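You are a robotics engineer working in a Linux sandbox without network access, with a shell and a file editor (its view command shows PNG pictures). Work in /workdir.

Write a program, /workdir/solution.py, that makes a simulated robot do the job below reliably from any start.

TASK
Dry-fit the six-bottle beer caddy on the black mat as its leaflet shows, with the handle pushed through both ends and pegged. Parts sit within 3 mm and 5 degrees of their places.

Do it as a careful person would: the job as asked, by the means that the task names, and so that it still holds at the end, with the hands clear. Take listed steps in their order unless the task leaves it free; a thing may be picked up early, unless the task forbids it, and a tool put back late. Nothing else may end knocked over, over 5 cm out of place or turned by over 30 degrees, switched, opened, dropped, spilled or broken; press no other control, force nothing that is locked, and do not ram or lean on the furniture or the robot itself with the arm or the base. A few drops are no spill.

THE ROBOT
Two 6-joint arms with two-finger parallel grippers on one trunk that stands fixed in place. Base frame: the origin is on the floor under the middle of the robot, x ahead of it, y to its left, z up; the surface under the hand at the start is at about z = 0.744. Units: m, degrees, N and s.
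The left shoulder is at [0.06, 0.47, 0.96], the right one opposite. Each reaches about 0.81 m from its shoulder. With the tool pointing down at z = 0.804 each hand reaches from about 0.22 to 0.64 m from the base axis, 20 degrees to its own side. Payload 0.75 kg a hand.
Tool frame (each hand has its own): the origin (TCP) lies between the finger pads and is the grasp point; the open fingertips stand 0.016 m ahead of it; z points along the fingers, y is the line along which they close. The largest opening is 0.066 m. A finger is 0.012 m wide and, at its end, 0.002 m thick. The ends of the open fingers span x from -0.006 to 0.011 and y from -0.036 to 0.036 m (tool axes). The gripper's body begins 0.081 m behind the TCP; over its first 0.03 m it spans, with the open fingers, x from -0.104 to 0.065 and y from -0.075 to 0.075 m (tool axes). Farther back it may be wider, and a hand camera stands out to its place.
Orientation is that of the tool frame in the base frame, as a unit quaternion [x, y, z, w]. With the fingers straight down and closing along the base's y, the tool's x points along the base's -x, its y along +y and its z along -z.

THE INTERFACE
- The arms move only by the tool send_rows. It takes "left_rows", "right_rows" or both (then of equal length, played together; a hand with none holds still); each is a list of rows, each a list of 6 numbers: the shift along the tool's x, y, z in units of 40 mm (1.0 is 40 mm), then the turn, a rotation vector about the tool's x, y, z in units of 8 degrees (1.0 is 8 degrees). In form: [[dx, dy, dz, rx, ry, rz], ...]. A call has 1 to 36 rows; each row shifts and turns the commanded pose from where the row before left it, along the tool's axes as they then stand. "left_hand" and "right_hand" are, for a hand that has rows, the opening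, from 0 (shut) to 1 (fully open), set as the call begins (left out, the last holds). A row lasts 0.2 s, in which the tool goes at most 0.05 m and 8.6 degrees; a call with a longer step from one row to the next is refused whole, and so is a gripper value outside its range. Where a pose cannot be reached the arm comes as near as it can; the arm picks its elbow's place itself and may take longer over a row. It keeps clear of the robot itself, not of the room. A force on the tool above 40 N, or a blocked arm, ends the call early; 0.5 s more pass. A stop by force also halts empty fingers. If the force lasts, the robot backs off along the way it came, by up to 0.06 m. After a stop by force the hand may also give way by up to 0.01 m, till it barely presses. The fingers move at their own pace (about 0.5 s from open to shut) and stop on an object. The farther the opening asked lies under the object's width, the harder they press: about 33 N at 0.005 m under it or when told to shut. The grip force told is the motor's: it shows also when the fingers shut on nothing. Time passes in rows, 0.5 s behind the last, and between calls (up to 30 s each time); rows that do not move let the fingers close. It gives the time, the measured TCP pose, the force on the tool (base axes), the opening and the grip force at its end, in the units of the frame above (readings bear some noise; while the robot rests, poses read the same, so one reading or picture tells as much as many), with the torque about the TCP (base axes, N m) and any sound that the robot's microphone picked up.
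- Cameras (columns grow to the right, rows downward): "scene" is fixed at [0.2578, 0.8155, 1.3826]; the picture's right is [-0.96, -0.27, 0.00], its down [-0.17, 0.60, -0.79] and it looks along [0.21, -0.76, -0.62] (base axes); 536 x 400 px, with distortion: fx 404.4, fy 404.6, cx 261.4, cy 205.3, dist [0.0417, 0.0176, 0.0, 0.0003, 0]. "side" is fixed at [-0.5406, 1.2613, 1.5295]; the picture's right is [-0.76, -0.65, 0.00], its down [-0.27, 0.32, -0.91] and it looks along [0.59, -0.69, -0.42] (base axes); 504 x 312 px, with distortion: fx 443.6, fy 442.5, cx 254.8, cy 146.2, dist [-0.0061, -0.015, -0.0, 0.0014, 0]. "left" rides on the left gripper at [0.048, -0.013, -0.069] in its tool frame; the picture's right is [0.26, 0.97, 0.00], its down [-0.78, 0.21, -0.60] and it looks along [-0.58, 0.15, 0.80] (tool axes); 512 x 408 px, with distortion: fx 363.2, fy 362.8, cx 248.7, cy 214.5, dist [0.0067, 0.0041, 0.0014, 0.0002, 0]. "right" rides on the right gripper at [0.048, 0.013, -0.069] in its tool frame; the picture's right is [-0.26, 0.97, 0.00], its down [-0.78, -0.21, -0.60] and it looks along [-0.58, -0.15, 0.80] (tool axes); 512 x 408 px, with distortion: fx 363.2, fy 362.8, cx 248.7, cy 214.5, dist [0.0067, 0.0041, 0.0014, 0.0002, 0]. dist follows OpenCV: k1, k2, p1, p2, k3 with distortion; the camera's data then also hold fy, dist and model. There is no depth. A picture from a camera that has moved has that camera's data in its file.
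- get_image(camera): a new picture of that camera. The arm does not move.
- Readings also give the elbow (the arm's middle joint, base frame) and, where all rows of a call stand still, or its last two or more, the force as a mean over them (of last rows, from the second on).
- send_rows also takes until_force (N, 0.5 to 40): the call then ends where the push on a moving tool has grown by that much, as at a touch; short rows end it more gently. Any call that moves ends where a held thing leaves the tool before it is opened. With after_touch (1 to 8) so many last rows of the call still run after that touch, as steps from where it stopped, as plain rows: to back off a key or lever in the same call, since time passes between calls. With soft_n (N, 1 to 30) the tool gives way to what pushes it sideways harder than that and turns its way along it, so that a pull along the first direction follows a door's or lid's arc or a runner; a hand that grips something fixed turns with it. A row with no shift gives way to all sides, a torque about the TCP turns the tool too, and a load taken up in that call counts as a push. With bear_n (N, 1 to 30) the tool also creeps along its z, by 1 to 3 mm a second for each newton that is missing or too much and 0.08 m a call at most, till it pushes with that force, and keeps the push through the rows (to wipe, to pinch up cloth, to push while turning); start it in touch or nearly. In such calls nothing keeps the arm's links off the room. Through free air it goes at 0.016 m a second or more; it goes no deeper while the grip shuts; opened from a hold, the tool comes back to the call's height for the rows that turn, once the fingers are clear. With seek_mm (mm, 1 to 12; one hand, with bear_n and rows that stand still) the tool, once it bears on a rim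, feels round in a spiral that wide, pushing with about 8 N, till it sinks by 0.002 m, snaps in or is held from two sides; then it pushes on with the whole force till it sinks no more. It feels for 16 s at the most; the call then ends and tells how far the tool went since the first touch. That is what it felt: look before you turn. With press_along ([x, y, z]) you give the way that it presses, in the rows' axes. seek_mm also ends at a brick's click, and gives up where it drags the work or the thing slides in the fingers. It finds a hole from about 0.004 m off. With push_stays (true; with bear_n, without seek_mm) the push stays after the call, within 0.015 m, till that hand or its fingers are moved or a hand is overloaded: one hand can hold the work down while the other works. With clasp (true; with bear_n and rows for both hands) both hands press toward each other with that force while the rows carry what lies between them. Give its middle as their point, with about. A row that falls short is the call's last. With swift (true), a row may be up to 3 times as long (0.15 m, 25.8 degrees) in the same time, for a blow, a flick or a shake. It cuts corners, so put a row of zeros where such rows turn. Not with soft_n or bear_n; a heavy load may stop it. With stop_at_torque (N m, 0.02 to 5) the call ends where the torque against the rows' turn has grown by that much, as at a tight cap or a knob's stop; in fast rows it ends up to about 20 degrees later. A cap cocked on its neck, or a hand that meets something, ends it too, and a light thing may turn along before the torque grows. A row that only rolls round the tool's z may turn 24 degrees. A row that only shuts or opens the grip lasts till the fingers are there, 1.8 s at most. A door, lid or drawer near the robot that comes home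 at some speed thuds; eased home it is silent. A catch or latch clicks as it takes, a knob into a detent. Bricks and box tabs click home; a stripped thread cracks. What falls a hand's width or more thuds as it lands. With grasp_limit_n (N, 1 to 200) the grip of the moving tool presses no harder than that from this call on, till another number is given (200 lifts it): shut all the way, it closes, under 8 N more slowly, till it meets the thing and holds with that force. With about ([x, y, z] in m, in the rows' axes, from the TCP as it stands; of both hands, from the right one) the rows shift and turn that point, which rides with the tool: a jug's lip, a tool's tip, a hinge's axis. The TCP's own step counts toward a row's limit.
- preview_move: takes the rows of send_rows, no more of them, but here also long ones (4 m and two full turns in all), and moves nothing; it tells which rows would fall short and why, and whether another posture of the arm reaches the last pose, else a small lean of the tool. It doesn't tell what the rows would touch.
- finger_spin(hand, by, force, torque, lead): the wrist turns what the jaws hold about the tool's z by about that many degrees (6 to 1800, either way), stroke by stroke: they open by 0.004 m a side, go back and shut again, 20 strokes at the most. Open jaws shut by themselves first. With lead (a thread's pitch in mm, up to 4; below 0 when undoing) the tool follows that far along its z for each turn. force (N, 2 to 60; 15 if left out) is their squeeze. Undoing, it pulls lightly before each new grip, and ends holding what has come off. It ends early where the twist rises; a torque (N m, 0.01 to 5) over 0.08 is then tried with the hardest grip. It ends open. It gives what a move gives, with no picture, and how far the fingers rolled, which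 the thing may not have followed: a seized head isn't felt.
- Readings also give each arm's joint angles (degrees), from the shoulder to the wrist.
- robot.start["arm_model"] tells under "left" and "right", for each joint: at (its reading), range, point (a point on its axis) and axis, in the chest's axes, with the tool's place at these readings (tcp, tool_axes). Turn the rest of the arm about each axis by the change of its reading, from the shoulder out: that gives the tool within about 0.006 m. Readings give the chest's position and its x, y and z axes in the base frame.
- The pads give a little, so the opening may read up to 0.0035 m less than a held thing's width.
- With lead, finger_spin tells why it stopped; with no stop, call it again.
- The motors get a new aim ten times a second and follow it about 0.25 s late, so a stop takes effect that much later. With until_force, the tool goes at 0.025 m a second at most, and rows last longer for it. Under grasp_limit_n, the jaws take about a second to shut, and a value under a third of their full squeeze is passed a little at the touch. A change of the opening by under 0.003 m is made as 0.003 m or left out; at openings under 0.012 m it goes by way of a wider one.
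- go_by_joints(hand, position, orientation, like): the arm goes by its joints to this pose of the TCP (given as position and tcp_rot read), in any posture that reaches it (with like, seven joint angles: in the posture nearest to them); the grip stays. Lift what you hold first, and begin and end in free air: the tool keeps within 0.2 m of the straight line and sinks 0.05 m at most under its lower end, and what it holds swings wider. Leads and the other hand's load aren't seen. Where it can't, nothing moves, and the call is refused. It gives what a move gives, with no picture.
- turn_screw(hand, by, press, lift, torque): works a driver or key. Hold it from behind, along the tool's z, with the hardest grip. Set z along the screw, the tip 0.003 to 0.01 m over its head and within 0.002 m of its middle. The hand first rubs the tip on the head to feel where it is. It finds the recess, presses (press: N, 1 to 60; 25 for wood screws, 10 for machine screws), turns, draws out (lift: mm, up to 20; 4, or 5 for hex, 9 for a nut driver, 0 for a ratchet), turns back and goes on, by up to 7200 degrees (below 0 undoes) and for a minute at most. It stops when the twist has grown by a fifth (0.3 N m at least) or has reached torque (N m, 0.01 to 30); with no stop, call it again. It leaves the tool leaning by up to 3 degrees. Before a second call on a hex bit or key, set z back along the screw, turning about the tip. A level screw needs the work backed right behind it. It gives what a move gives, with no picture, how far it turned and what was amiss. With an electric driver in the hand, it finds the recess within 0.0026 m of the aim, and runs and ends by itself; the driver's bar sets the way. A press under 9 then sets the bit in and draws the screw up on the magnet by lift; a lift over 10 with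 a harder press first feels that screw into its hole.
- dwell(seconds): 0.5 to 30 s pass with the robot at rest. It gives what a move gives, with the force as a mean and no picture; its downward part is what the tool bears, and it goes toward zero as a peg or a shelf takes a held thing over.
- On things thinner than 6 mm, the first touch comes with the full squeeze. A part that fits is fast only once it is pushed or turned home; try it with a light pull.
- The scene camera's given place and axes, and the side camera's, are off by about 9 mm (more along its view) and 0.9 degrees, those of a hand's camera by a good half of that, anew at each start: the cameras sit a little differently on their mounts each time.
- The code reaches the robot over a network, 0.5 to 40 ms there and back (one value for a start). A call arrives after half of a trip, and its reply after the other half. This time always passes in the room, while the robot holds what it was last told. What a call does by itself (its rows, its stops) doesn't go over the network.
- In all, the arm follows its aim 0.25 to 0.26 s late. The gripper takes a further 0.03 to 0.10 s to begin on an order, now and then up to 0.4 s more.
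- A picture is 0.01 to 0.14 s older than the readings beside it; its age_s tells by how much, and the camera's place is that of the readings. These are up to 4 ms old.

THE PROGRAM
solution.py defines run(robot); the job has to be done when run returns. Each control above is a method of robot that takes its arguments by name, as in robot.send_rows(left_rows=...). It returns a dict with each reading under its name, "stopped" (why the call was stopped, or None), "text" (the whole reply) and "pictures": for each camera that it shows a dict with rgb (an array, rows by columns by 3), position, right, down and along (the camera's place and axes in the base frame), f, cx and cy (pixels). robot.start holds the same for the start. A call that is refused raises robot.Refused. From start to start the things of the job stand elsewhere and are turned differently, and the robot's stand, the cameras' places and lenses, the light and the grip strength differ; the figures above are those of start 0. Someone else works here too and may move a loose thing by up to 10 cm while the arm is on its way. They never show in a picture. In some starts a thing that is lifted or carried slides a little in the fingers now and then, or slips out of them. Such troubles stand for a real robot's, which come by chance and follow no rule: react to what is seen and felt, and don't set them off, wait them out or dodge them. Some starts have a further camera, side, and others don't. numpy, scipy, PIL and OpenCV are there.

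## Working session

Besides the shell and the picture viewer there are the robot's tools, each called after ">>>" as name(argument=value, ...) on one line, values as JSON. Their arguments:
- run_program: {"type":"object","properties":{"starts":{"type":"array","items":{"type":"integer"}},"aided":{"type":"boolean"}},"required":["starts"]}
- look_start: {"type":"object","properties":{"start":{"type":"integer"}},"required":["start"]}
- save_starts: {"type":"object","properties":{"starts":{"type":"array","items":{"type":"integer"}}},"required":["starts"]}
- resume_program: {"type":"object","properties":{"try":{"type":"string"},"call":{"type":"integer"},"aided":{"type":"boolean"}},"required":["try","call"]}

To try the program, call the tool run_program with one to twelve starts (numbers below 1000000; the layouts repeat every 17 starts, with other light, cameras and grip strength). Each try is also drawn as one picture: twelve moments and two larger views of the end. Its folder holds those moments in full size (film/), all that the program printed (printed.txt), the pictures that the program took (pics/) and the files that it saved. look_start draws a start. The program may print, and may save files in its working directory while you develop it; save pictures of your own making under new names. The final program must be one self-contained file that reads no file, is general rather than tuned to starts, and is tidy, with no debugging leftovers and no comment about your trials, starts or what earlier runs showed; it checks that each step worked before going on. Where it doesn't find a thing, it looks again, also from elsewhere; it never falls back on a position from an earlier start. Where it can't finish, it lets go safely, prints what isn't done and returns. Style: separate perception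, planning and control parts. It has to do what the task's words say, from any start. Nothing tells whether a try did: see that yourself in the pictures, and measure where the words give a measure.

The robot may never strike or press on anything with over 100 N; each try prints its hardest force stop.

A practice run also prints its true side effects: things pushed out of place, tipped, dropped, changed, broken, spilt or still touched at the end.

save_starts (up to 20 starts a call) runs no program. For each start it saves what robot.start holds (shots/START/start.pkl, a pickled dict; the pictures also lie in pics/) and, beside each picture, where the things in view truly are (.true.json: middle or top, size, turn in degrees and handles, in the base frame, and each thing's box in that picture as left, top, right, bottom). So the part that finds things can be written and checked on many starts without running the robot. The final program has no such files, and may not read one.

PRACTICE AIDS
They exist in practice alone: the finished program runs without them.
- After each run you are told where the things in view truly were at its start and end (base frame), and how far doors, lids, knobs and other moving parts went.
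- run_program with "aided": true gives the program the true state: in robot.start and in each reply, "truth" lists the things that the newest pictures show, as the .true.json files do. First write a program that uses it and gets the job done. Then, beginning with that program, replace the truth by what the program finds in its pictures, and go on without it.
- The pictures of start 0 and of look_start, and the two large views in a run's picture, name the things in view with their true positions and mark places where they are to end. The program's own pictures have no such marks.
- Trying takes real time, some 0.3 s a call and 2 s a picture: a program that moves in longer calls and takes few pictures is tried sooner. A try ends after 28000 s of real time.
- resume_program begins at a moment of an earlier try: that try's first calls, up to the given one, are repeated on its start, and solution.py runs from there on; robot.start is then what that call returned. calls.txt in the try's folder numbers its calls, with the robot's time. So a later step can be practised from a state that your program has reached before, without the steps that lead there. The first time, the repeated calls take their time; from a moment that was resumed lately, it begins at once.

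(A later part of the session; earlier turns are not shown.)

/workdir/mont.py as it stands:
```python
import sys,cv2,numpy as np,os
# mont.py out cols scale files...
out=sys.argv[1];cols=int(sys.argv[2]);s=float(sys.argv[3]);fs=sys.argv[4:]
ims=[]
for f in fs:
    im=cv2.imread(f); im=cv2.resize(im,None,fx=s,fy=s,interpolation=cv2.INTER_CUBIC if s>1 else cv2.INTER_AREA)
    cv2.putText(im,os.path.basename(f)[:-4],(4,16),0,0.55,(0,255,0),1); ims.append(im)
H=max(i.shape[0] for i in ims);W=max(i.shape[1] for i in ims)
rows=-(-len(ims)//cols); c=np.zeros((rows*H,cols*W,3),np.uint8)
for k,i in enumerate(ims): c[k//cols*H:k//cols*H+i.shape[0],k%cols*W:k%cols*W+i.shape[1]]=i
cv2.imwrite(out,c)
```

View /workdir/v/a.png

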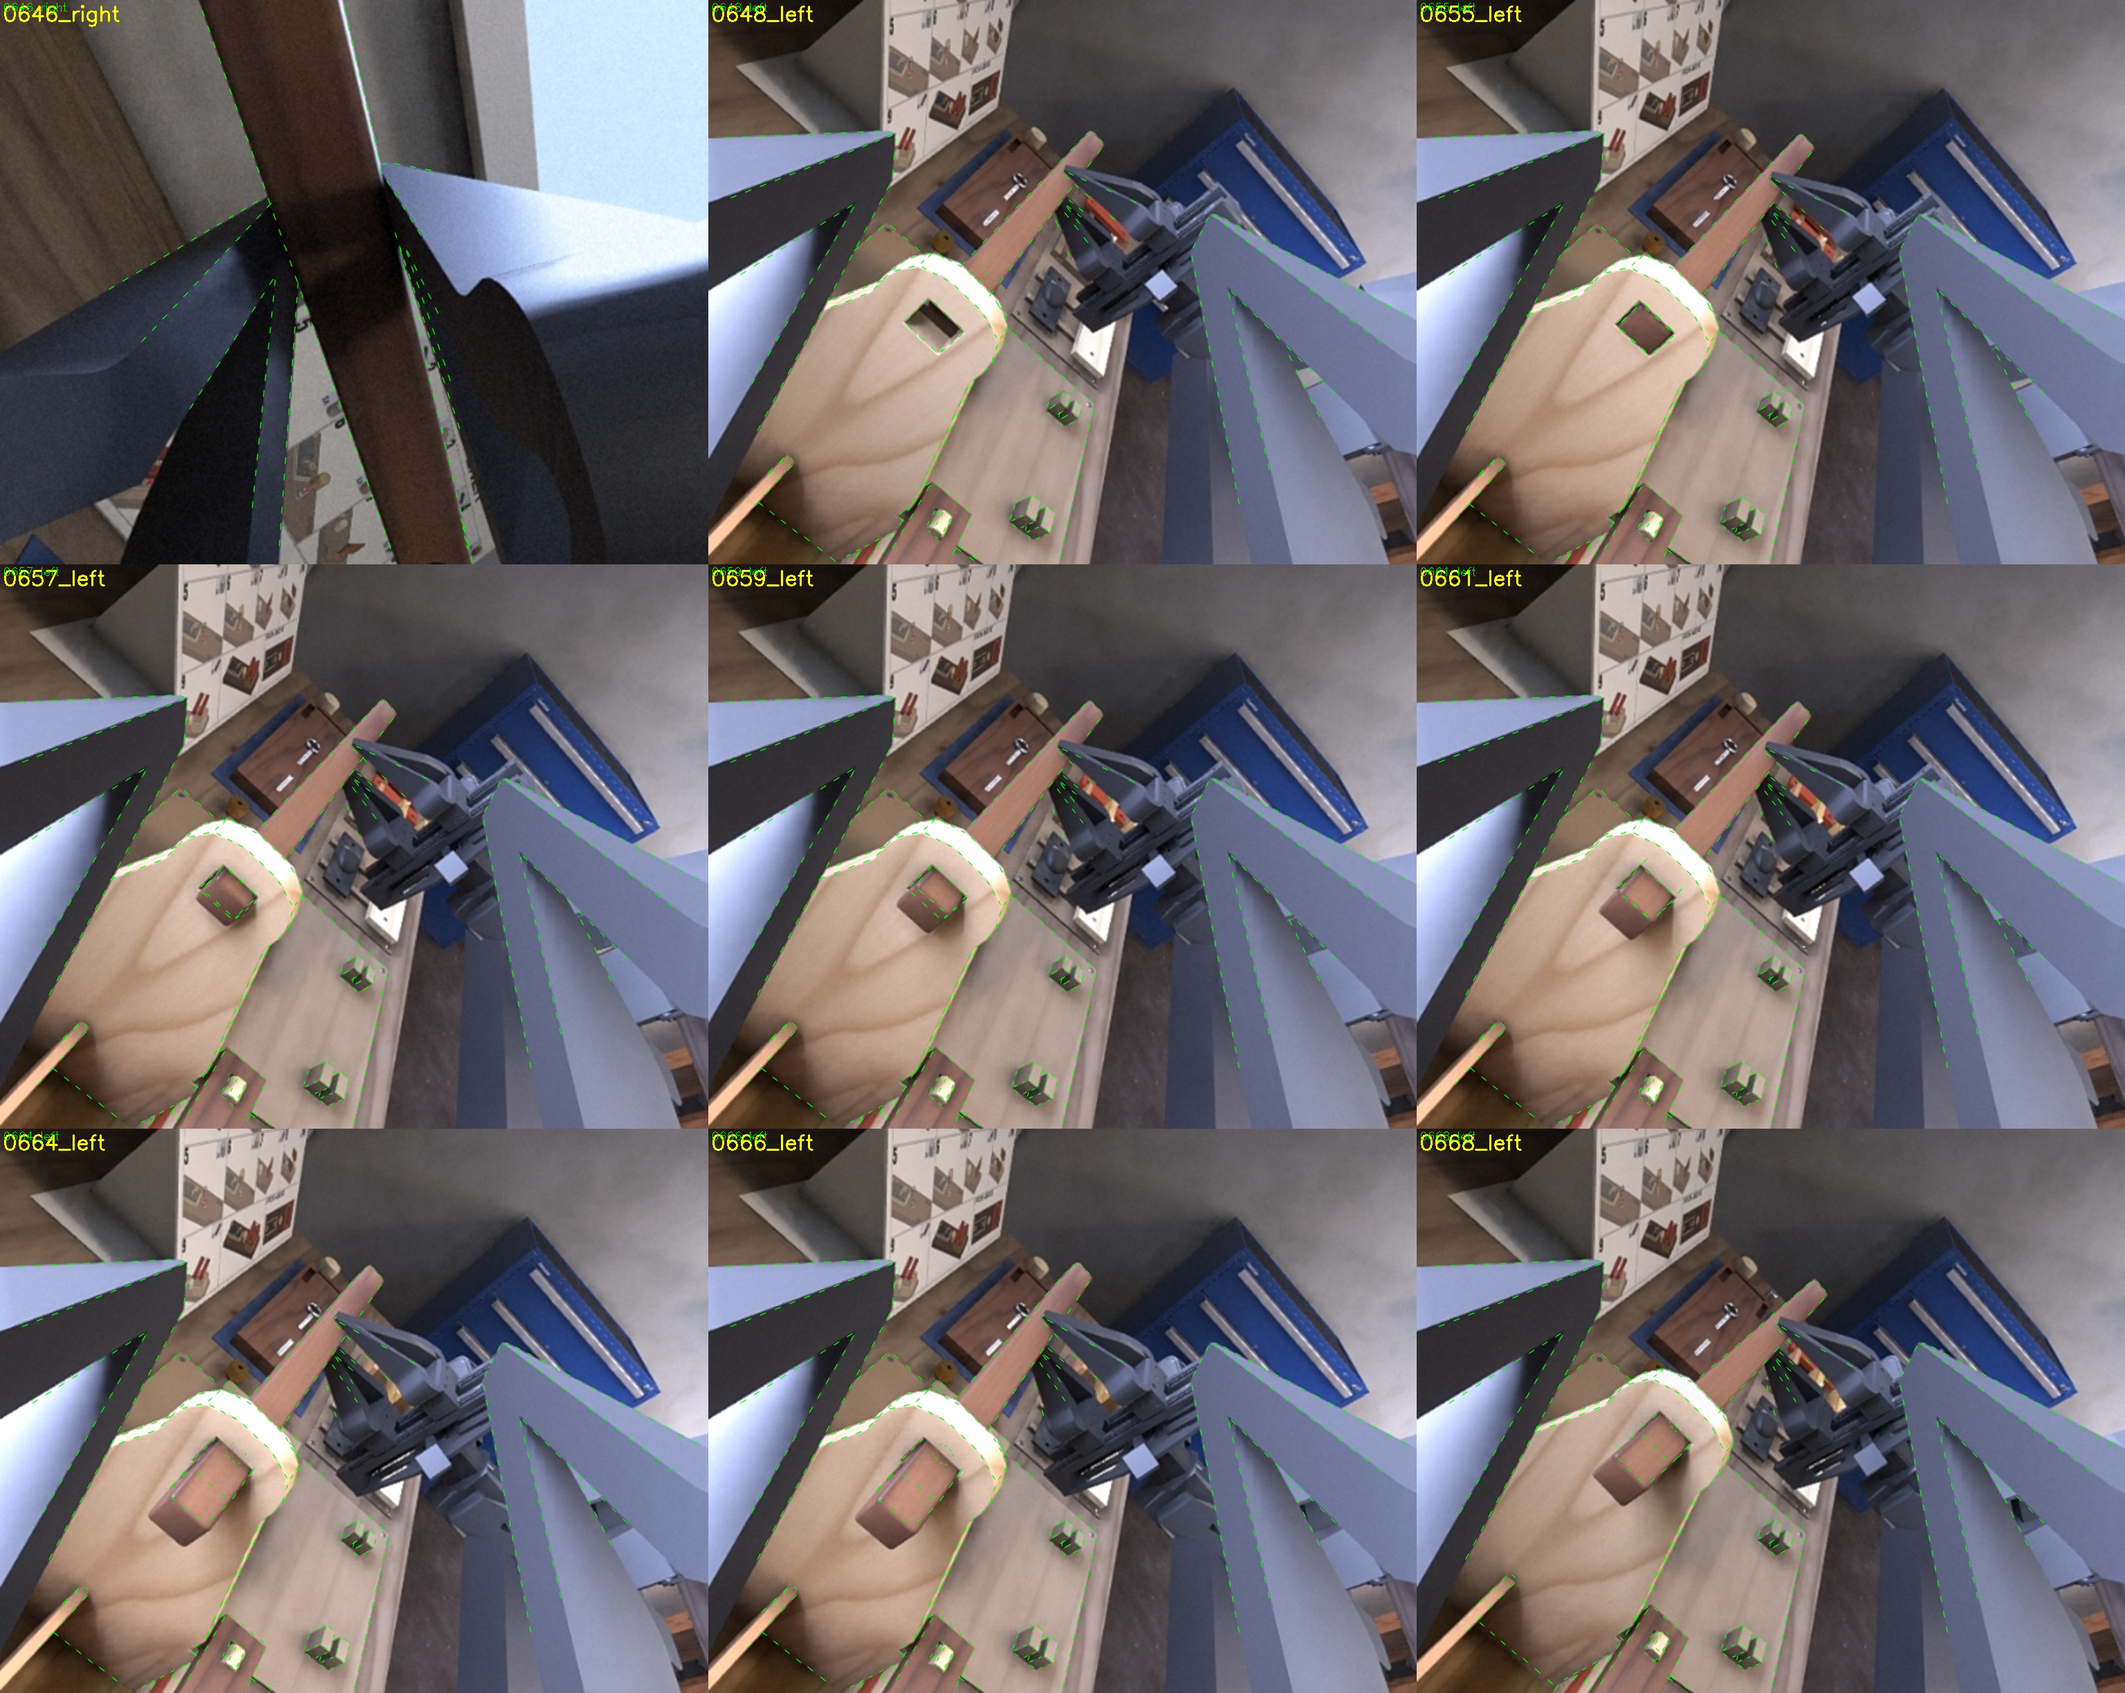

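```bash
cd /workdir && cat src/e_track.py
```

```text
# ---------------------------------------------------------------- perception: matching edges

class Evidence:
    """How much edge (pixels) of a body a picture should show, and which share of it is there beyond chance.

    Both are given for all edges, and then for those that tell the body's place along each of its axes."""

    def __init__(self, amount=np.zeros(4), found=np.zeros(4)):
        self.amount, self.found = amount, found
        self.support = found / np.maximum(amount, 1e-6)

    def __add__(self, other):
        return Evidence(self.amount + other.amount, self.found + other.found)

    @property
    def margin(self):
        return self.found - 0.25 * self.amount

    @property
    def votes(self):
        """What it adds to the trust in the body."""
        return np.r_[self.margin[0] / 30, (self.found[1:] - 0.15 * self.amount[1:]) / 10]

    @property
    def against(self):
        return self.votes.min() < -0.4


class Sighting:
    """One picture, set against what the world is believed to be."""

    def __init__(self, world, name, picture):
        self.world, self.belief, self.picture, self.name = world, world.belief, picture, name
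        self.camera = world.cameras[name]
        self.rng = np.random.default_rng(0)
        self.play = {body: self.belief.cov[body.slot, body.slot].copy() for body in world.bodies}
        self.evidence, self.refound = {}, []

    def solids(self):
        """What can be seen: (frame, shape, pose) of the bodies and the fingers, and the boxes of the arms."""
        solids = [(body, body.shape, body.pose) for body in self.world.present()]
        screens = [PEEPHOLE.at(body.pose) for body in self.world.present() if body.kind is PANEL]
        for hand in self.world.hands.values():
            solids += [(hand, shape, pose) for shape, pose in hand.fingers()]
            if hand is not self.camera.parent:
                screens.append(hand.boxes())
            else:
                screens += [roots.at(hand.pose @ shift(y=side * hand.opening / 2)) for side, roots in FINGER_ROOTS.items()]
        return solids, Boxes.join(screens)

    def stretches(self, frames, firm=None, spacing=12, margin=3):
        """The visible edges of some frames, with how each error moves their pixels.

        Firm edges are those that the body's own play leaves in place; firm=None takes all."""
        lens, picture, eye = self.camera.lens, self.picture, self.camera.pose
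        picture.set_lens(lens.value)
        solids, screens = self.solids()
        wanted = [k for k, solid in enumerate(solids) if solid[0] in frames]
        seen = Stretches(picture, eye, [solid[1:] for solid in solids], wanted, screens, spacing, margin)
        pull = picture.flow(local(eye, seen.point)) @ eye[:3, :3].T
        pull = np.concatenate([pull, np.cross(seen.point[:, None], pull)], 2)
        flow, own = np.zeros((len(pull), 2, len(self.belief.cov))), self.camera.motion()
        still, axis = np.ones(len(pull), bool), np.ones((len(pull), 4))
        for k in np.unique(seen.owner):
            body, mine = solids[k][0], seen.owner == k
            flow[mine] = pull[mine] @ (body.motion() - own)
            rows = np.einsum("ni,nij->nj", seen.normal[mine], pull[mine]) @ adjoint(body.pose)
            axis[mine, 1:] = unit(rows[:, :3]) ** 2
            if body in self.play and body.root is not body:
                still[mine] = np.sum(rows @ self.play[body] * rows, 1) < 2.0 ** 2
        flow[:, :, lens.slot] = np.dstack([seen.pixel - picture.centre, np.tile(np.eye(2), (len(pull), 1, 1))])
        seen.add(flow=flow, rows=np.einsum("ni,nij->nj", seen.normal, flow), firm=still, axis=axis,
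                 plainness=np.array([solid[1].plainness for solid in solids])[seen.owner],
                 edge=seen.edge + 1000 * seen.owner, owner=np.array([frames.index(solids[k][0]) for k in seen.owner], int))
        if firm is not None:
            seen.keep(still == firm)
        return seen

    def worth(self, seen, trust=1.0):
        """The weight of each stretch: those of one edge share its bias."""
        trust = trust * np.minimum(seen.length / 10, 1) * np.where(seen.crowded(), 0.15, 1)
        _, edge = np.unique(seen.edge, return_inverse=True)
        scale = self.picture.focal[0] / norm(seen.point - self.camera.pose[:3, 3])
        bias = (0.3 if self.name in HANDS else 1.5) ** 2 + (0.2 * MM * scale) ** 2
        return trust / (0.4 ** 2 + bias * np.bincount(edge, trust)[edge] / 2)

    def search(self, frames, firm, start, blur):
        """The correction that lays the edges best on those of the picture; None if there is no need to search."""
        seen = self.stretches(frames, None if firm else firm, spacing=20, margin=-25 if blur > 3 else 0)
        seen.keep(self.rng.permutation(len(seen))[:260])
        leading = seen.firm | (not firm)
        if leading.sum() < 2:
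            return None
        used = np.flatnonzero(np.any(seen.flow != 0, (0, 1)))
        values, vectors = np.linalg.eigh(self.belief.cov[np.ix_(used, used)])
        whiten = vectors[:, values > 1e-14] / np.sqrt(values[values > 1e-14])
        root = self.belief.cov[:, used] @ whiten
        moves, across = seen.flow.reshape(-1, len(root)) @ root, seen.rows[leading] @ root
        squares, modes = np.linalg.eigh(2 * across.T @ across / len(across))
        count = min(np.sum(squares > 1.0), 7)
        if count == 0:
            return None
        sizes, modes = np.sqrt(squares[-count:]), modes.T[-count:]
        now, moves = modes @ whiten.T @ start[used], (modes @ moves.T).astype(np.float32)
        layers = self.picture.edges.layers(seen.normal)
        weights, pixels = (seen.length / np.where(leading, 20, 30)).astype(np.float32), seen.pixel.astype(np.float32)

        def score(steps):
            shifted = pixels + (steps.astype(np.float32) @ moves).reshape(len(steps), -1, 2)
            return self.picture.edges.near(shifted, layers, blur) @ weights - 0.15 * np.sum((steps + now) ** 2, 1)

        width = np.ones(count) * 1.3 if blur > 3 else np.minimum(1.2, 3 / sizes)
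        number = int(np.clip(150 * np.prod(np.maximum(width * sizes / blur, 1)), 600, 20000))
        steps = self.rng.normal(size=(number, count)) * width * self.rng.uniform(0.3, 1.2, (number, 1))
        for jitter in (1.2, 0.8, 0.5, 0.3):
            best = steps[np.argsort(-score(steps))[:50]]
            noise = self.rng.normal(size=(1000, count)) * np.minimum(jitter * blur / sizes, 0.4)
            steps = np.vstack([best, np.repeat(best, 20, 0) + noise])
        return start + root @ (steps[np.argmax(score(steps))] @ modes)

    def solve(self, seen, start, sigma):
        """The correction that fits the stretches to the steps that lie about sigma from them."""
        likely = seen.strength * np.exp(-0.5 * ((seen.offset - seen.moved[:, None]) / sigma) ** 2)
        total = likely.sum(1)
        misses = np.sum(likely * seen.offset, 1) / np.maximum(total, 1e-9)
        seen.add(weight=self.worth(seen, total / (total + 0.08)) / max(sigma, 1) ** 2)
        used, _, gain = self.belief.gain(seen.rows, seen.weight)
        step = gain @ (seen.rows[:, used].T @ (seen.weight * (misses + seen.rows @ start)))
        seen.add(moved=seen.rows @ (step - start))
        return step

    def probe(self, frames, firm=None):
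        """The stretches, with the colour steps that lie across them."""
        seen = self.stretches(frames, firm)
        offset, strength = self.picture.steps(seen.pixel, seen.normal, seen.length, 8)
        seen.add(offset=offset, strength=strength, moved=np.zeros(len(seen)))
        return seen

    @staticmethod
    def weigh(seen, count):
        """The evidence for each of the frames."""
        near = np.abs(seen.offset - seen.moved[:, None])
        hit = np.max(seen.strength * np.exp(-0.5 * (near / 1.0) ** 2), 1, initial=0)
        chance = np.sum(seen.strength * ((near > 2.5) & (near < 8)), 1) * 0.2
        amounts = [seen.axis.T * seen.length * (seen.owner == k) for k in range(count)]
        return [Evidence(amount @ seen.plainness, amount @ (hit - chance)) for amount in amounts]

    def lay(self, frames, firm=None):
        """Fits the frames' edges to the picture, and keeps the result as far as the picture bears it out."""
        saved, step = self.belief.save(), np.zeros(len(self.belief.cov))

        def move_to(new):
            self.belief.restore(saved)
            self.belief.correct(new)
            return new

        searched = False
        for blur in (4, 2.5):
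            found = self.search(frames, firm, step, blur)
            if found is not None:
                step, searched = move_to(found), True
        for sigmas in ((2.5, 2, 1.5), (1.5, 1.1, 0.9)):
            seen, start = self.probe(frames, firm), step
            if len(seen) < 2:
                move_to(0 * step)
                return False
            for sigma in sigmas:
                step = self.solve(seen, start, sigma)
            move_to(step)
        for k, evidence in enumerate(self.weigh(seen, len(frames))):
            doubted = evidence.margin < (np.array([10, 5, 5, 5]) if searched and len(frames) == 1 else -3)
            seen.keep((seen.owner != k) | np.all(seen.axis[:, doubted] < 0.3, 1))
        if len(seen) < 2 or sum(self.weigh(seen, len(frames)), Evidence()).margin[0] < (10 if searched else 0):
            move_to(0 * step)
            return False
        move_to(self.solve(seen, start, 0.8))
        self.belief.cov = self.belief.narrowed(seen.rows, seen.weight)
        return True

    def absorb(self):
        """Takes the picture in. While it matches poorly, other ways to lay the edges are tried."""
        saved, tries = self.belief.save(), []
        for _ in range(3):
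            self.belief.restore(saved)
            self.lay_all()
            total = self.total(self.evidence)
            tries.append((total.margin[0], self.belief.save()))
            if total.support[0] > (0.4 if self.name in HANDS else 0.3):
                return
        self.belief.restore(max(tries, key=lambda each: each[0])[1])
        self.assess()

    def lay_all(self):
        """Lays the edges that stand firmly together, and the loose ones body by body, the plainest first."""
        bodies = self.world.present()
        seen = self.stretches(bodies, spacing=25, margin=-10)
        firm, loose = (np.bincount(seen.owner, seen.length * mask, len(bodies)) for mask in (seen.firm, ~seen.firm))
        groups = [(amount / 2, [body], False) for body, amount in zip(bodies, loose)]
        for root in {body.root: None for body in bodies}:
            family = [k for k, body in enumerate(bodies) if (body.root is root and firm[k] > 0) or body.parent is root]
            groups.append((firm[family].sum(), [bodies[k] for k in family], True))
        for amount, frames, still in sorted(groups, key=lambda group: -group[0]):
            if amount > 10:
                self.lay(frames, still)
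        self.assess()

    def assess(self):
        bodies = self.world.present()
        self.evidence = dict(zip(bodies, self.weigh(self.probe(bodies), len(bodies))))
        to_bench = inv(self.world.bench.pose)
        carried = [body.boxes.grown(1.5 * MM) for body in bodies if isinstance(body.parent, Hand)]
        self.eye, self.screens = to_bench @ self.camera.pose, Boxes.join([self.arms(), *carried]).at(to_bench)

    def arms(self):
        fingers = [shape.boxes.at(pose) for hand in self.world.hands.values() for shape, pose in hand.fingers()]
        return Boxes.join([self.solids()[1], *fingers]).grown(1.5 * MM)

    def total(self, bodies):
        return sum((self.evidence[body] for body in bodies), Evidence())

    def regain(self, body):
        """Looks near its last place for a body that is not there, and for what is fitted to it."""
        frames = self.world.family(body)
        saved, before, overall = self.belief.save(), self.total(frames), self.total(self.evidence)
        body.disturb(*body.play())
        if self.lay(frames) and (body.place is not None or body.parent is not self.world.bench or self.world.overlap(body) < 4 * MM):
            self.assess()
            after = self.total(frames)
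            gain = min(after.margin[0] - max(before.margin[0], 0), self.total(self.evidence).margin[0] - overall.margin[0])
            if after.support[0] > (0.27 if after.votes[1] > 2 else 0.35) and not after.against and gain > 15:
                self.refound.append(body)
                return True
        self.belief.restore(saved)
        self.assess()
        return False

    def slide(self, body):
        """Shifts a long part along its length if the picture shows that it ends elsewhere."""
        clue = Clue(self.picture, self.camera.pose, self.arms(), [each for each in self.world.present() if each is not body])
        shifts = np.arange(-100, 101, 2) * MM
        steps = frame(place=np.outer(shifts, EX))
        scores = clue.score(Marks(body.shape.edges, body.shape.soft, 1200), body.pose @ steps, 2.5)
        if body.parent is not self.world.bench or body.value[2, 3] > 0.15:  # only what lies about can have gone far
            scores = scores - 100 * (shifts / (40 * MM)) ** 2
        if scores.max() < max(scores[49:52].max(), 0) + 25:
            return
        saved, before = self.belief.save(), self.evidence[body]
        body.value = body.value @ steps[np.argmax(scores)]
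        body.disturb(spread((5, 0.5, 0.5), 0.3))
        self.lay([body])
        self.assess()
        after = self.evidence[body]
        if after.support[0] > 0.3 and after.votes[:2].sum() > before.votes[:2].sum() + 1 and not after.against:
            self.refound.append(body)
        else:
            self.belief.restore(saved)
            self.assess()

    def roll(self, handle):
        """Turns the handle about its length if the picture shows its bores on the other two faces."""
        before, quarter = self.evidence[handle].found[0], frame(rx(90 * DEG))
        handle.relabel(quarter)
        self.assess()
        if self.evidence[handle].found[0] < before + 15:
            handle.relabel(inv(quarter))
            self.assess()

    def regain_parts(self, recent):
        free = [part for part in self.evidence if part.kind and (part.place is None or part.kind in (PANEL, LONG, PEG) or part is recent)]
        for part in sorted(free, key=lambda each: self.evidence[each].margin[0]):
            if self.evidence[part].against:
                self.regain(part)
        return self.total(self.evidence).margin[0]

    def review(self, recent=None):
        """Looks again for the parts that can shift, or for the whole caddy, if the picture speaks against them."""
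        caddy, saved = self.total(self.world.family(self.world.floor)), self.belief.save()
        margin = self.regain_parts(recent)
        if caddy.margin[0] < 0.08 * caddy.amount[0] - 10:
            unmoved = self.belief.save()
            self.belief.restore(saved)
            self.assess()
            if not self.regain(self.world.floor) or self.regain_parts(recent) < margin + 30:
                self.belief.restore(unmoved)
                self.assess()
        for body in self.evidence:
            if body.may_slide and (body is recent or body.place is not None):
                self.slide(body)
                if body.kind is HANDLE and body.place is None:
                    self.roll(body)
        for body, evidence in self.evidence.items():
            body.trust = np.full(2, 0.5) if body in self.refound else np.clip(body.trust + evidence.votes[:2], -1, 3)
```

```bash
cd /workdir && cat src/c_view.py; python3 mont.py v/a.png 2 1 runs/040_start136/ov/{0657_regain,0657_left}.jpg
```

```text
# ---------------------------------------------------------------- perception: one picture

class Picture:
    """A camera picture with its lens, and what can be measured in it."""

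    def __init__(self, data):
        self.rgb = np.asarray(data["rgb"], np.float32)
        self.size = np.array(self.rgb.shape[1::-1])
        self.given = np.array([[data["f"], data.get("fy", data["f"])], [data["cx"], data["cy"]]], float)
        self.focal, self.centre = self.given
        self.dist = np.array(data.get("dist", np.zeros(5)), float)
        axes = np.c_[data["right"], data["down"], data["along"]]
        self.told = frame(Rotation.from_matrix(axes).as_matrix(), data["position"])
        self.smooth = cv2.GaussianBlur(self.rgb, (0, 0), 0.6)

    def set_lens(self, errors):
        self.focal, self.centre = self.given[0] * (1 + errors[0]), self.given[1] + errors[1:]

    def project(self, points):
        """Pixels of points given in the camera's axes."""
        xy = np.clip(points[..., :2] / np.maximum(points[..., 2:], 1e-3), -2, 2)
        x, y = xy[..., 0], xy[..., 1]
        k1, k2, p1, p2, k3 = self.dist
        r2 = x * x + y * y
        radial = 1 + np.minimum(r2, 1.2) * (k1 + np.minimum(r2, 1.2) * (k2 + np.minimum(r2, 1.2) * k3))
        u = x * radial + 2 * p1 * x * y + p2 * (r2 + 2 * x * x)
        v = y * radial + p1 * (r2 + 2 * y * y) + 2 * p2 * x * y
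        return np.stack([u, v], -1) * self.focal + self.centre

    def rays(self, pixels):
        """Directions, in the camera's axes, in which pixels look."""
        ray = np.concatenate([(pixels - self.centre) / self.focal, np.ones_like(pixels[..., :1])], -1)
        for _ in range(4):
            ray[..., :2] += (pixels - self.project(ray)) / self.focal
        return ray

    def inside(self, pixels, margin=3):
        return np.all((pixels >= margin) & (pixels <= self.size - 1 - margin), -1)

    def flow(self, points):
        """How pixels move with points (camera's axes): n x 2 x 3."""
        out = np.zeros((len(points), 2, 3))
        out[:, 0, 0] = out[:, 1, 1] = 1
        out[:, :, 2] = -points[:, :2] / points[:, 2:]
        return out * self.focal[:, None] / points[:, 2, None, None]

    def sample(self, pixels, image=None):
        image = self.smooth if image is None else image
        flat = pixels.reshape(-1, 2).astype(np.float32)
        flat = np.vstack([flat, np.zeros((-len(flat) % 256 + 256, 2), np.float32)]).reshape(-1, 256, 2)
        out = cv2.remap(image, flat, None, cv2.INTER_LINEAR, borderMode=cv2.BORDER_REPLICATE)
        out = out.reshape(flat.shape[0] * 256, -1)
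        return out[:pixels.size // 2].reshape(*pixels.shape[:-1], out.shape[1])

    def steps(self, pixels, normals, lengths, reach):
        """Colour steps across short stretches of edge: offsets (n x k) and how telling each is."""
        across = np.arange(-reach - 2, reach + 2.01, 0.5)
        along = np.linspace(-0.4, 0.4, 7)[:, None] * lengths[:, None, None]
        tangents = normals[:, ::-1] * [1, -1]
        grid = (pixels[:, None, None] + along[..., None] * tangents[:, None, None]
                + across[:, None] * normals[:, None, None])
        colour = self.sample(grid).mean(1)
        rise = norm(colour[:, 2:] - colour[:, :-2])
        strength = rise / (12 + 0.25 * norm(colour[:, 1:-1]))
        a, b, c = rise[:, :-2], rise[:, 1:-1], rise[:, 2:]
        peak = np.where((b > a) & (b >= c), strength[:, 1:-1], 0)
        offset = across[2:-2] + 0.25 * (a - c) / np.minimum(a - 2 * b + c, -1e-6)
        best = np.argsort(-peak, 1)[:, :max(3, int(reach * 0.7))]
        peak = np.take_along_axis(peak, best, 1)
        return np.take_along_axis(offset, best, 1), peak ** 2 / (peak ** 2 + 0.1 ** 2)

    @cached_property
    def edges(self):
        image = cv2.GaussianBlur(self.rgb, (0, 0), 0.9)
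        gx, gy = (cv2.Sobel(image, -1, *d, scale=0.125) for d in ((1, 0), (0, 1)))
        xx, yy, xy = (cv2.GaussianBlur(np.sum(g, 2), (0, 0), 0.8) for g in (gx * gx, gy * gy, gx * gy))
        angle = 0.5 * np.arctan2(2 * xy, xx - yy)
        rise = np.sqrt(np.hypot(xx - yy, 2 * xy))
        pixels = np.dstack(np.meshgrid(*[np.arange(n, dtype=np.float32) for n in self.size]))
        step = np.dstack([np.cos(angle), np.sin(angle)])
        ridge = np.all([rise >= cv2.remap(rise, pixels + s * step, None, cv2.INTER_LINEAR) for s in (1, -1)], 0)
        strength = rise / (12 + 0.25 * norm(image))
        return Edges(ridge * strength ** 2 / (strength ** 2 + 0.09 ** 2), angle)

    @cached_property
    def redness(self):
        """From -1 to 1: whether a pixel has the red of the painted parts."""
        red, green, blue = np.moveaxis(np.log(self.smooth + 4), 2, 0)
        return np.clip((red - 1.5 * green + 0.5 * blue - 0.43) / 0.12, -1, 1)


class Edges:
    """The thin edges of a picture: their strength, and the direction of their normal."""

    TURNS = 8

    def __init__(self, strength, angle):
        self.strength, self.angle, self.maps = strength, angle, {}

    def layers(self, normals):
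        return np.round(np.arctan2(normals[..., 1], normals[..., 0]) * self.TURNS / np.pi).astype(np.int32) % self.TURNS

    def near(self, pixels, layers, blur):
        """How much more edge of a direction lies near each pixel than is usual there; nought outside the picture."""
        if blur not in self.maps:
            self.maps[blur] = np.array([self.layer(k * np.pi / self.TURNS, blur) for k in range(self.TURNS)])
        maps = self.maps[blur]
        u = np.clip(pixels[..., 0] + 1.5, 0, maps.shape[2] - 1).astype(np.int32)
        v = np.clip(pixels[..., 1] + 1.5, 0, maps.shape[1] - 1).astype(np.int32)
        return maps.ravel()[(layers * maps.shape[1] + v) * maps.shape[2] + u]

    def layer(self, angle, blur):
        along = self.strength * np.exp((np.cos(2 * (self.angle - angle)) - 1) * 7)
        near = cv2.GaussianBlur(along.astype(np.float32), (0, 0), blur) * blur * 2.3
        near = near / (0.7 + 0.3 * near)
        return np.pad(near - 0.7 * cv2.blur(near, (41, 41)), 1)


class Stretches:
    """The short stretches of edge that solids show to a camera."""

    def __init__(self, picture, camera, solids, wanted, screens, spacing=12, margin=3):
        """solids: (shape, pose) pairs; wanted: whose edges to take; screens: boxes that also hide things."""
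        eye = camera[:3, 3]
        parts = [self.cut(picture, camera, index, *solids[index], spacing, margin) for index in wanted]
        self.owner, self.edge, self.point, self.pixel, self.normal, self.length, lift = (
            np.concatenate(column) for column in zip(*parts))
        probe = self.point + lift * 0.15 * MM
        back = unit(eye - probe)
        clear = np.isinf(screens.entry(eye, probe + back * 2 * MM))
        for index, (shape, pose) in enumerate(solids):
            rows = np.flatnonzero(clear & (norm(np.cross(back, apply(pose, shape.middle) - eye)) < shape.radius))
            if len(rows):
                ends = probe[rows] + back[rows] * np.where(self.owner[rows] == index, 0.4 * MM, 2 * MM)[:, None]
                clear[rows] = np.isinf(shape.entry(local(pose, eye), local(pose, ends)))
        self.keep(clear)

    @staticmethod
    def cut(picture, camera, index, shape, pose, spacing, margin):
        to_camera = inv(camera) @ pose
        sight = unit(local(pose, camera[:3, 3]) - shape.edges[:, :2].mean(1))
        facing = np.einsum("ij,ikj->ik", sight, shape.edges[:, 2:]) > 0
        outline = facing[:, 0] != facing[:, 1]
        edge = np.flatnonzero(np.where(shape.soft, outline, facing.any(1)))
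        a, b = (apply(to_camera, shape.edges[edge, k]) for k in (0, 1))
        front = np.maximum(a[:, 2], b[:, 2]) > 0.03
        edge, a, b = edge[front], a[front], b[front]
        cut = np.clip((0.02 - a[:, 2]) / np.where(a[:, 2] == b[:, 2], 1e-9, b[:, 2] - a[:, 2]), 0, 1)
        s0, s1 = np.where(a[:, 2] < 0.02, cut, 0), np.where(b[:, 2] < 0.02, cut, 1)
        p0, p1 = a + s0[:, None] * (b - a), a + s1[:, None] * (b - a)
        span = norm(p1[:, :2] / p1[:, 2:] - p0[:, :2] / p0[:, 2:]) * picture.focal[0]
        count = np.where(span > 3.5, np.ceil(span / spacing), 0).astype(int)
        row = np.repeat(np.arange(len(edge)), count)
        even = (np.arange(len(row)) - np.repeat(np.cumsum(count) - count, count) + 0.5) / count[row]
        true = even * p0[row, 2] / (even * p0[row, 2] + (1 - even) * p1[row, 2])
        point = p0[row] + true[:, None] * (p1 - p0)[row]
        pixel = picture.project(point)
        tangent = unit(picture.project(point + 1e-4 * unit(b - a)[row]) - pixel)
        ok = picture.inside(pixel, margin)
        row, edge = row[ok], edge[row[ok]]
        lift = unit(shape.edges[edge, 2] + shape.edges[edge, 3]) @ pose[:3, :3].T
        return (np.full(len(row), index), edge, apply(camera, point[ok]), pixel[ok],
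                tangent[ok, ::-1] * [1, -1], span[row] / count[row], lift)

    def __len__(self):
        return len(self.pixel)

    def add(self, **columns):
        vars(self).update(columns)

    def keep(self, mask):
        self.add(**{name: column[mask] for name, column in vars(self).items()})

    def crowded(self, within=2.5):
        """Marks stretches that run so close beside another that the picture merges them."""
        pairs = cKDTree(self.pixel).query_pairs(7, output_type="ndarray")
        i, j = pairs.T
        apart = np.abs(np.sum((self.pixel[j] - self.pixel[i]) * self.normal[i], 1))
        close = ((np.abs(np.sum(self.normal[i] * self.normal[j], 1)) > 0.96) & (apart < within) & (apart > 0.6))
        out = np.zeros(len(self.pixel), bool)
        out[pairs[close].ravel()] = True
        return out
```

View /workdir/v/a.png

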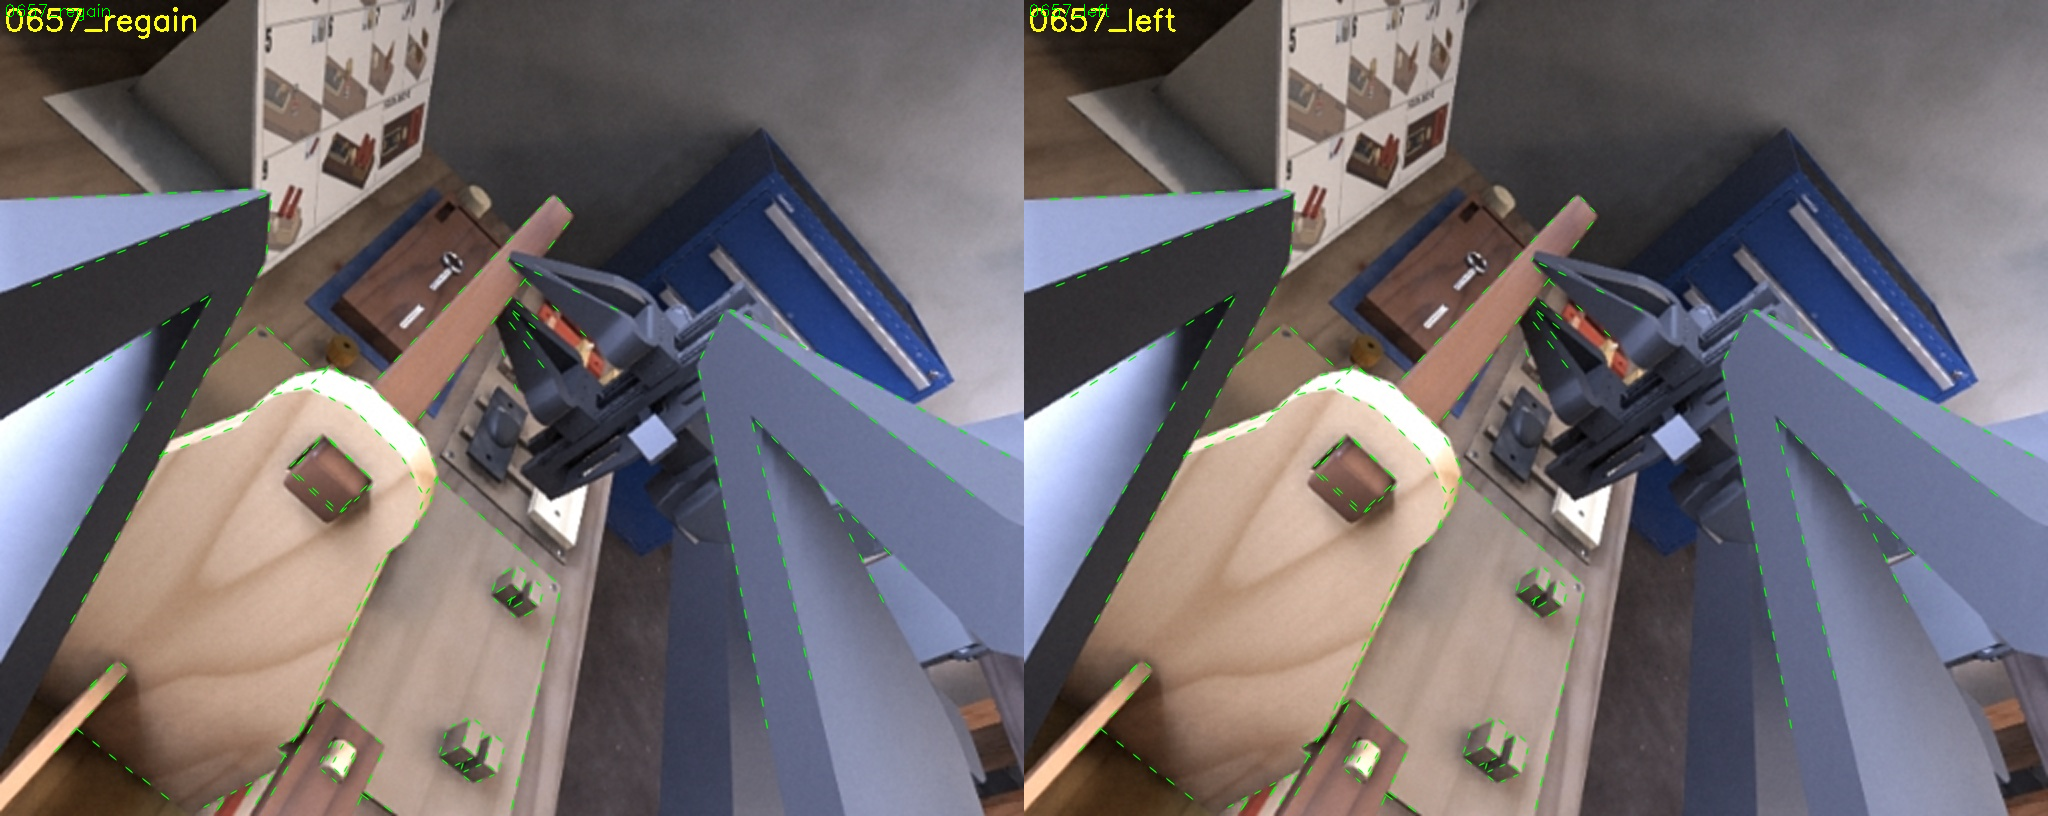

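```bash
cd /workdir && cat src/d_belief.py | sed -n 95,328p
```

```text
    def attach(self, parent):
        """From now on this frame moves with another parent."""
        change = np.eye(len(self.belief.cov))
        change[self.slot] = self.against(parent, self.pose)
        self.belief.cov = change @ self.belief.cov @ change.T
        self.parent, self.value = parent, inv(parent.pose) @ self.pose

    def relabel(self, turn):
        """Gives the frame other axes."""
        change = np.eye(len(self.belief.cov))
        change[self.slot, self.slot] = adjoint(inv(turn))
        self.belief.cov, self.value = change @ self.belief.cov @ change.T, self.value @ turn

    def disturb(self, deviations, at=None):
        """Adds doubt, given in the axes of the pose 'at'."""
        carry = np.eye(6) if at is None else adjoint(inv(self.pose) @ at)
        self.belief.cov[self.slot, self.slot] += carry * np.square(deviations) @ carry.T

    def reset(self, pose, deviations):
        """Forgets what was known: the frame is at about this pose."""
        self.value = inv(self.parent.pose) @ pose
        self.belief.cov[self.slot] = self.belief.cov[:, self.slot] = 0
        self.disturb(deviations)

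    def constrain(self, other, at, misses, deviations):
        """Takes in that this frame has to move by the misses against another, where the deviation is finite."""
        known = np.isfinite(deviations)
        self.belief.measure(self.against(other, at)[known], np.asarray(misses)[known], deviations[known])


class Body(Frame):
    """A solid in the scene. A part also has a kind."""

    rest = None  # its pose on the bench in its rack, or when it was last taken up

    def __init__(self, belief, parent, value, deviations, shape, kind=None):
        super().__init__(belief, parent, value, deviations)
        self.shape, self.kind = shape, kind
        self.lost = self.sought = False
        self.trust = np.zeros(2)  # how far pictures have lately borne out its pose, and its place along its length; 1 is enough
        self.place = None  # where it belongs, in the floor's axes, once it is fitted

    @property
    def root(self):
        """The frame with which this one stands or moves."""
        if self.kind is FLOOR or isinstance(self.parent, Hand):
            return self
        return self.parent

    @property
    def boxes(self):
        return self.shape.boxes.at(self.pose)

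    @property
    def may_slide(self):
        return self.kind is HANDLE or (self.place is None and self.shape.radius > 0.1)

    @property
    def sureness(self):
        return self.trust.min() if self.may_slide else self.trust[0]

    def confine(self):
        """The joints keep a fitted part near its place."""
        off = local(self.place, self.value[:3, 3]) * [self.kind not in SLIDING, 1, 0]
        self.value = moved(self.value, self.place[:3, :3] @ (np.clip(off, -1.8 * MM, 1.8 * MM) - off))

    def play(self):
        """How a part may have shifted unseen, and the pose in whose axes that is told."""
        if isinstance(self.parent, Hand):
            return spread((6, 1, 6), (2, 6, 2)), self.parent.pose @ frame(place=PAD)
        if self.place is not None and self.kind is not FLOOR:
            return spread((5 if self.kind in SLIDING else 1.5, 1, 3), (7 if self.kind is LONG else 2.5, 1, 0.7)), self.pose
        along, lean = 8 if self.kind is FLOOR else max(200 * self.shape.radius, 8), 3 if self.kind in BOARDS else 0.3
        return spread((along, 8, 0.5), (lean, 0.3, 4)), frame(rz(heading(self.pose)), self.pose[:3, 3])


class Hand(Frame):
    """A tool frame. Its value is a wobble on top of the joints' readings, offsets and give under load."""

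    WOBBLE, PLAY = spread(0.7, 0.12), np.array([0.12, 0.15, 0.15, 0.25, 0.25, 0.25]) * DEG

    class Joints:
        def __init__(self, belief, linkage):
            self.belief, self.linkage, self.value = belief, linkage, np.zeros(18)
            self.slot = belief.add(self, np.r_[np.array([0.8, 1.0, 1.2, 2, 2, 2]) * DEG, Hand.PLAY,
                                               np.array([0, 0.1, 0.15, 0.5, 0.5, 0.5]) * DEG])
            self.read = np.zeros(6)

        def correct(self, step):
            self.value = self.value + step

        def mix(self, read):
            return np.hstack([np.eye(6), np.eye(6), np.diag(self.linkage.loads(read))])

        def true(self, read):
            return read + self.mix(read) @ self.value

        def state(self):
            key = (self.read.tobytes(), self.value.tobytes())
            if getattr(self, "key", None) != key:
                q = self.true(self.read)
                self.key, self.known = key, (q, self.linkage.tool(q), self.linkage.screws(q) @ self.mix(self.read))
            return self.known

        @property
        def pose(self):
            return self.state()[1]

        def motion(self):
            out = np.zeros((6, len(self.belief.cov)))
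            out[:, self.slot] = self.state()[2]
            return out

    def __init__(self, belief, name):
        self.name, self.linkage = name, Linkage(name)
        super().__init__(belief, Hand.Joints(belief, self.linkage), np.eye(4), self.WOBBLE)
        self.opening = FULL_OPEN

    @property
    def q(self):
        """The joint angles that the arm truly has."""
        return self.parent.state()[0]

    def reading_for(self, q):
        """What the joints read when the tool is truly where the angles q put it."""
        q = self.linkage.joints(self.linkage.tool(q) @ inv(self.value))
        return q - (self.parent.true(q) - q)

    def follow(self, reply):
        """Takes in a reading; the tool's pose tells the joint angles more finely than they are given."""
        read = np.delete(reply[self.name + "_joint angles"], 2) * DEG
        tool = self.linkage.tool(read)
        told = frame(Rotation.from_quat(reply[self.name + "_tcp_rot"]).as_matrix(), reply[self.name + "_position"])
        rows = np.vstack([adjoint(inv(tool)) @ self.linkage.screws(read) / spread(0.06, 0.035)[:, None], np.eye(6) / (0.03 * DEG)])
        read = read + np.linalg.lstsq(rows, np.r_[gap(tool, told) / spread(0.06, 0.035), np.zeros(6)], rcond=None)[0]
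        self.opening = max(reply[self.name + "_gripper_width"], 0)
        self.move(read)

    def move(self, read):
        """The farther the arm moves, the less its old wobble tells."""
        kept = np.exp(-max(norm(read - self.parent.read) - 0.15 * DEG, 0) / 0.6)
        self.parent.read = read
        play = np.arange(6, 12) + self.parent.slot.start
        index, cov = np.r_[play, self.slot], self.belief.cov
        cov[index] *= kept
        cov[:, index] *= kept
        cov[index, index] += (1 - kept ** 2) * np.r_[self.PLAY, self.WOBBLE] ** 2
        self.parent.value[6:12] *= kept
        self.value = blend(np.eye(4), self.value, kept)

    def boxes(self):
        return Boxes.join([self.linkage.hand(self.opening).at(self.pose), self.linkage.links(self.q)])

    def fingers(self):
        return [(shape, self.pose @ shift(y=side * self.opening / 2)) for side, shape in FINGERS.items()]


class Camera(Frame):
    def __init__(self, belief, parent, value):
        super().__init__(belief, parent, value, spread((6, 6, 10), 0.7) if parent is None else spread((3, 3, 8), 0.55))
        self.lens = Lens(belief)


class World:
    """The robot, the bench and the parts, as far as they are known."""

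    def __init__(self, start):
        self.belief = Belief()
        self.hands = {name: Hand(self.belief, name) for name in HANDS}
        self.follow(start)
        self.cameras, self.pictures = {}, {name: Picture(data) for name, data in start["pictures"].items()}
        for name, picture in self.pictures.items():
            hand = self.hands.get(name)
            self.cameras[name] = Camera(self.belief, hand, inv(hand.pose) @ picture.told if hand else picture.told)
        self.bench, self.bodies, self.searching = None, [], False

    def follow(self, reply):
        for hand in self.hands.values():
            hand.follow(reply)

    def furnish(self, bench):
        """Expects the racks, and the parts in them, on a bench at about this pose."""
        self.bench = Frame(self.belief, None, bench, spread((10, 10, 3), (0.15, 0.15, 1)))
        self.mat = Body(self.belief, self.bench, shift(x=0.7 * MM), spread((0.7, 0.7, 0.2), (0.02, 0.02, 0.2)), MAT)
        self.bodies = [Body(self.belief, self.bench, np.eye(4), spread((1, 1, 0.3), 0.05), shape) for shape in RACKS]
        self.bodies.append(self.mat)
        for kind, pose, play in RACKED:
            part = Body(self.belief, self.bench, pose, spread(0.3, 0.2), kind.shape, kind)
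            part.disturb(spread((*play[:2], 0), (0, 0, play[2])))
            part.rest = pose if kind in BOARDS else None
            self.bodies.append(part)
        for _ in PEG.places:
            self.bodies.append(Body(self.belief, self.bench, np.eye(4), spread(1, 1), PEG.shape, PEG))
            self.bodies[-1].lost = True
        self.floor = self.parts(FLOOR)[0]
        self.floor.place = np.eye(4)

    def parts(self, kind=None):
        return [body for body in self.bodies if body.kind and kind in (None, body.kind)]

    def fitted(self, kind=None):
        return [part for part in self.parts(kind) if part.place is not None]

    def loose(self, kind=None):
        return [part for part in self.parts(kind) if part.place is None and part.parent is self.bench]

    def lose(self, part):
        part.attach(self.bench)
        part.lost, part.place, part.trust[:] = True, np.eye(4) if part is self.floor else None, 0

    def present(self):
        return [body for body in self.bodies if not body.lost]

    def family(self, body):
        return [each for each in self.present() if body in (each, each.parent)]

    def held(self, hand):
        return next((body for body in self.bodies if body.parent is hand), None)

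    def other(self, hand):
        return next(each for each in self.hands.values() if each is not hand)

    def idle(self):
        return [hand for hand in self.hands.values() if not self.held(hand)]

    def overlap(self, body):
        """How deep a body would stick in the other things."""
        others = [each.boxes for each in self.present() if body not in (each, each.parent) and each is not body.parent]
        return -float(body.shape.core.at(body.pose).clearance(Boxes.join([TABLE.at(self.bench.pose), *others]), 0))

    def slack(self, body):
        """How much room a body is given beyond its outline."""
        return 4 * MM if body.kind is PEG and body.parent is self.bench else 0.0
```

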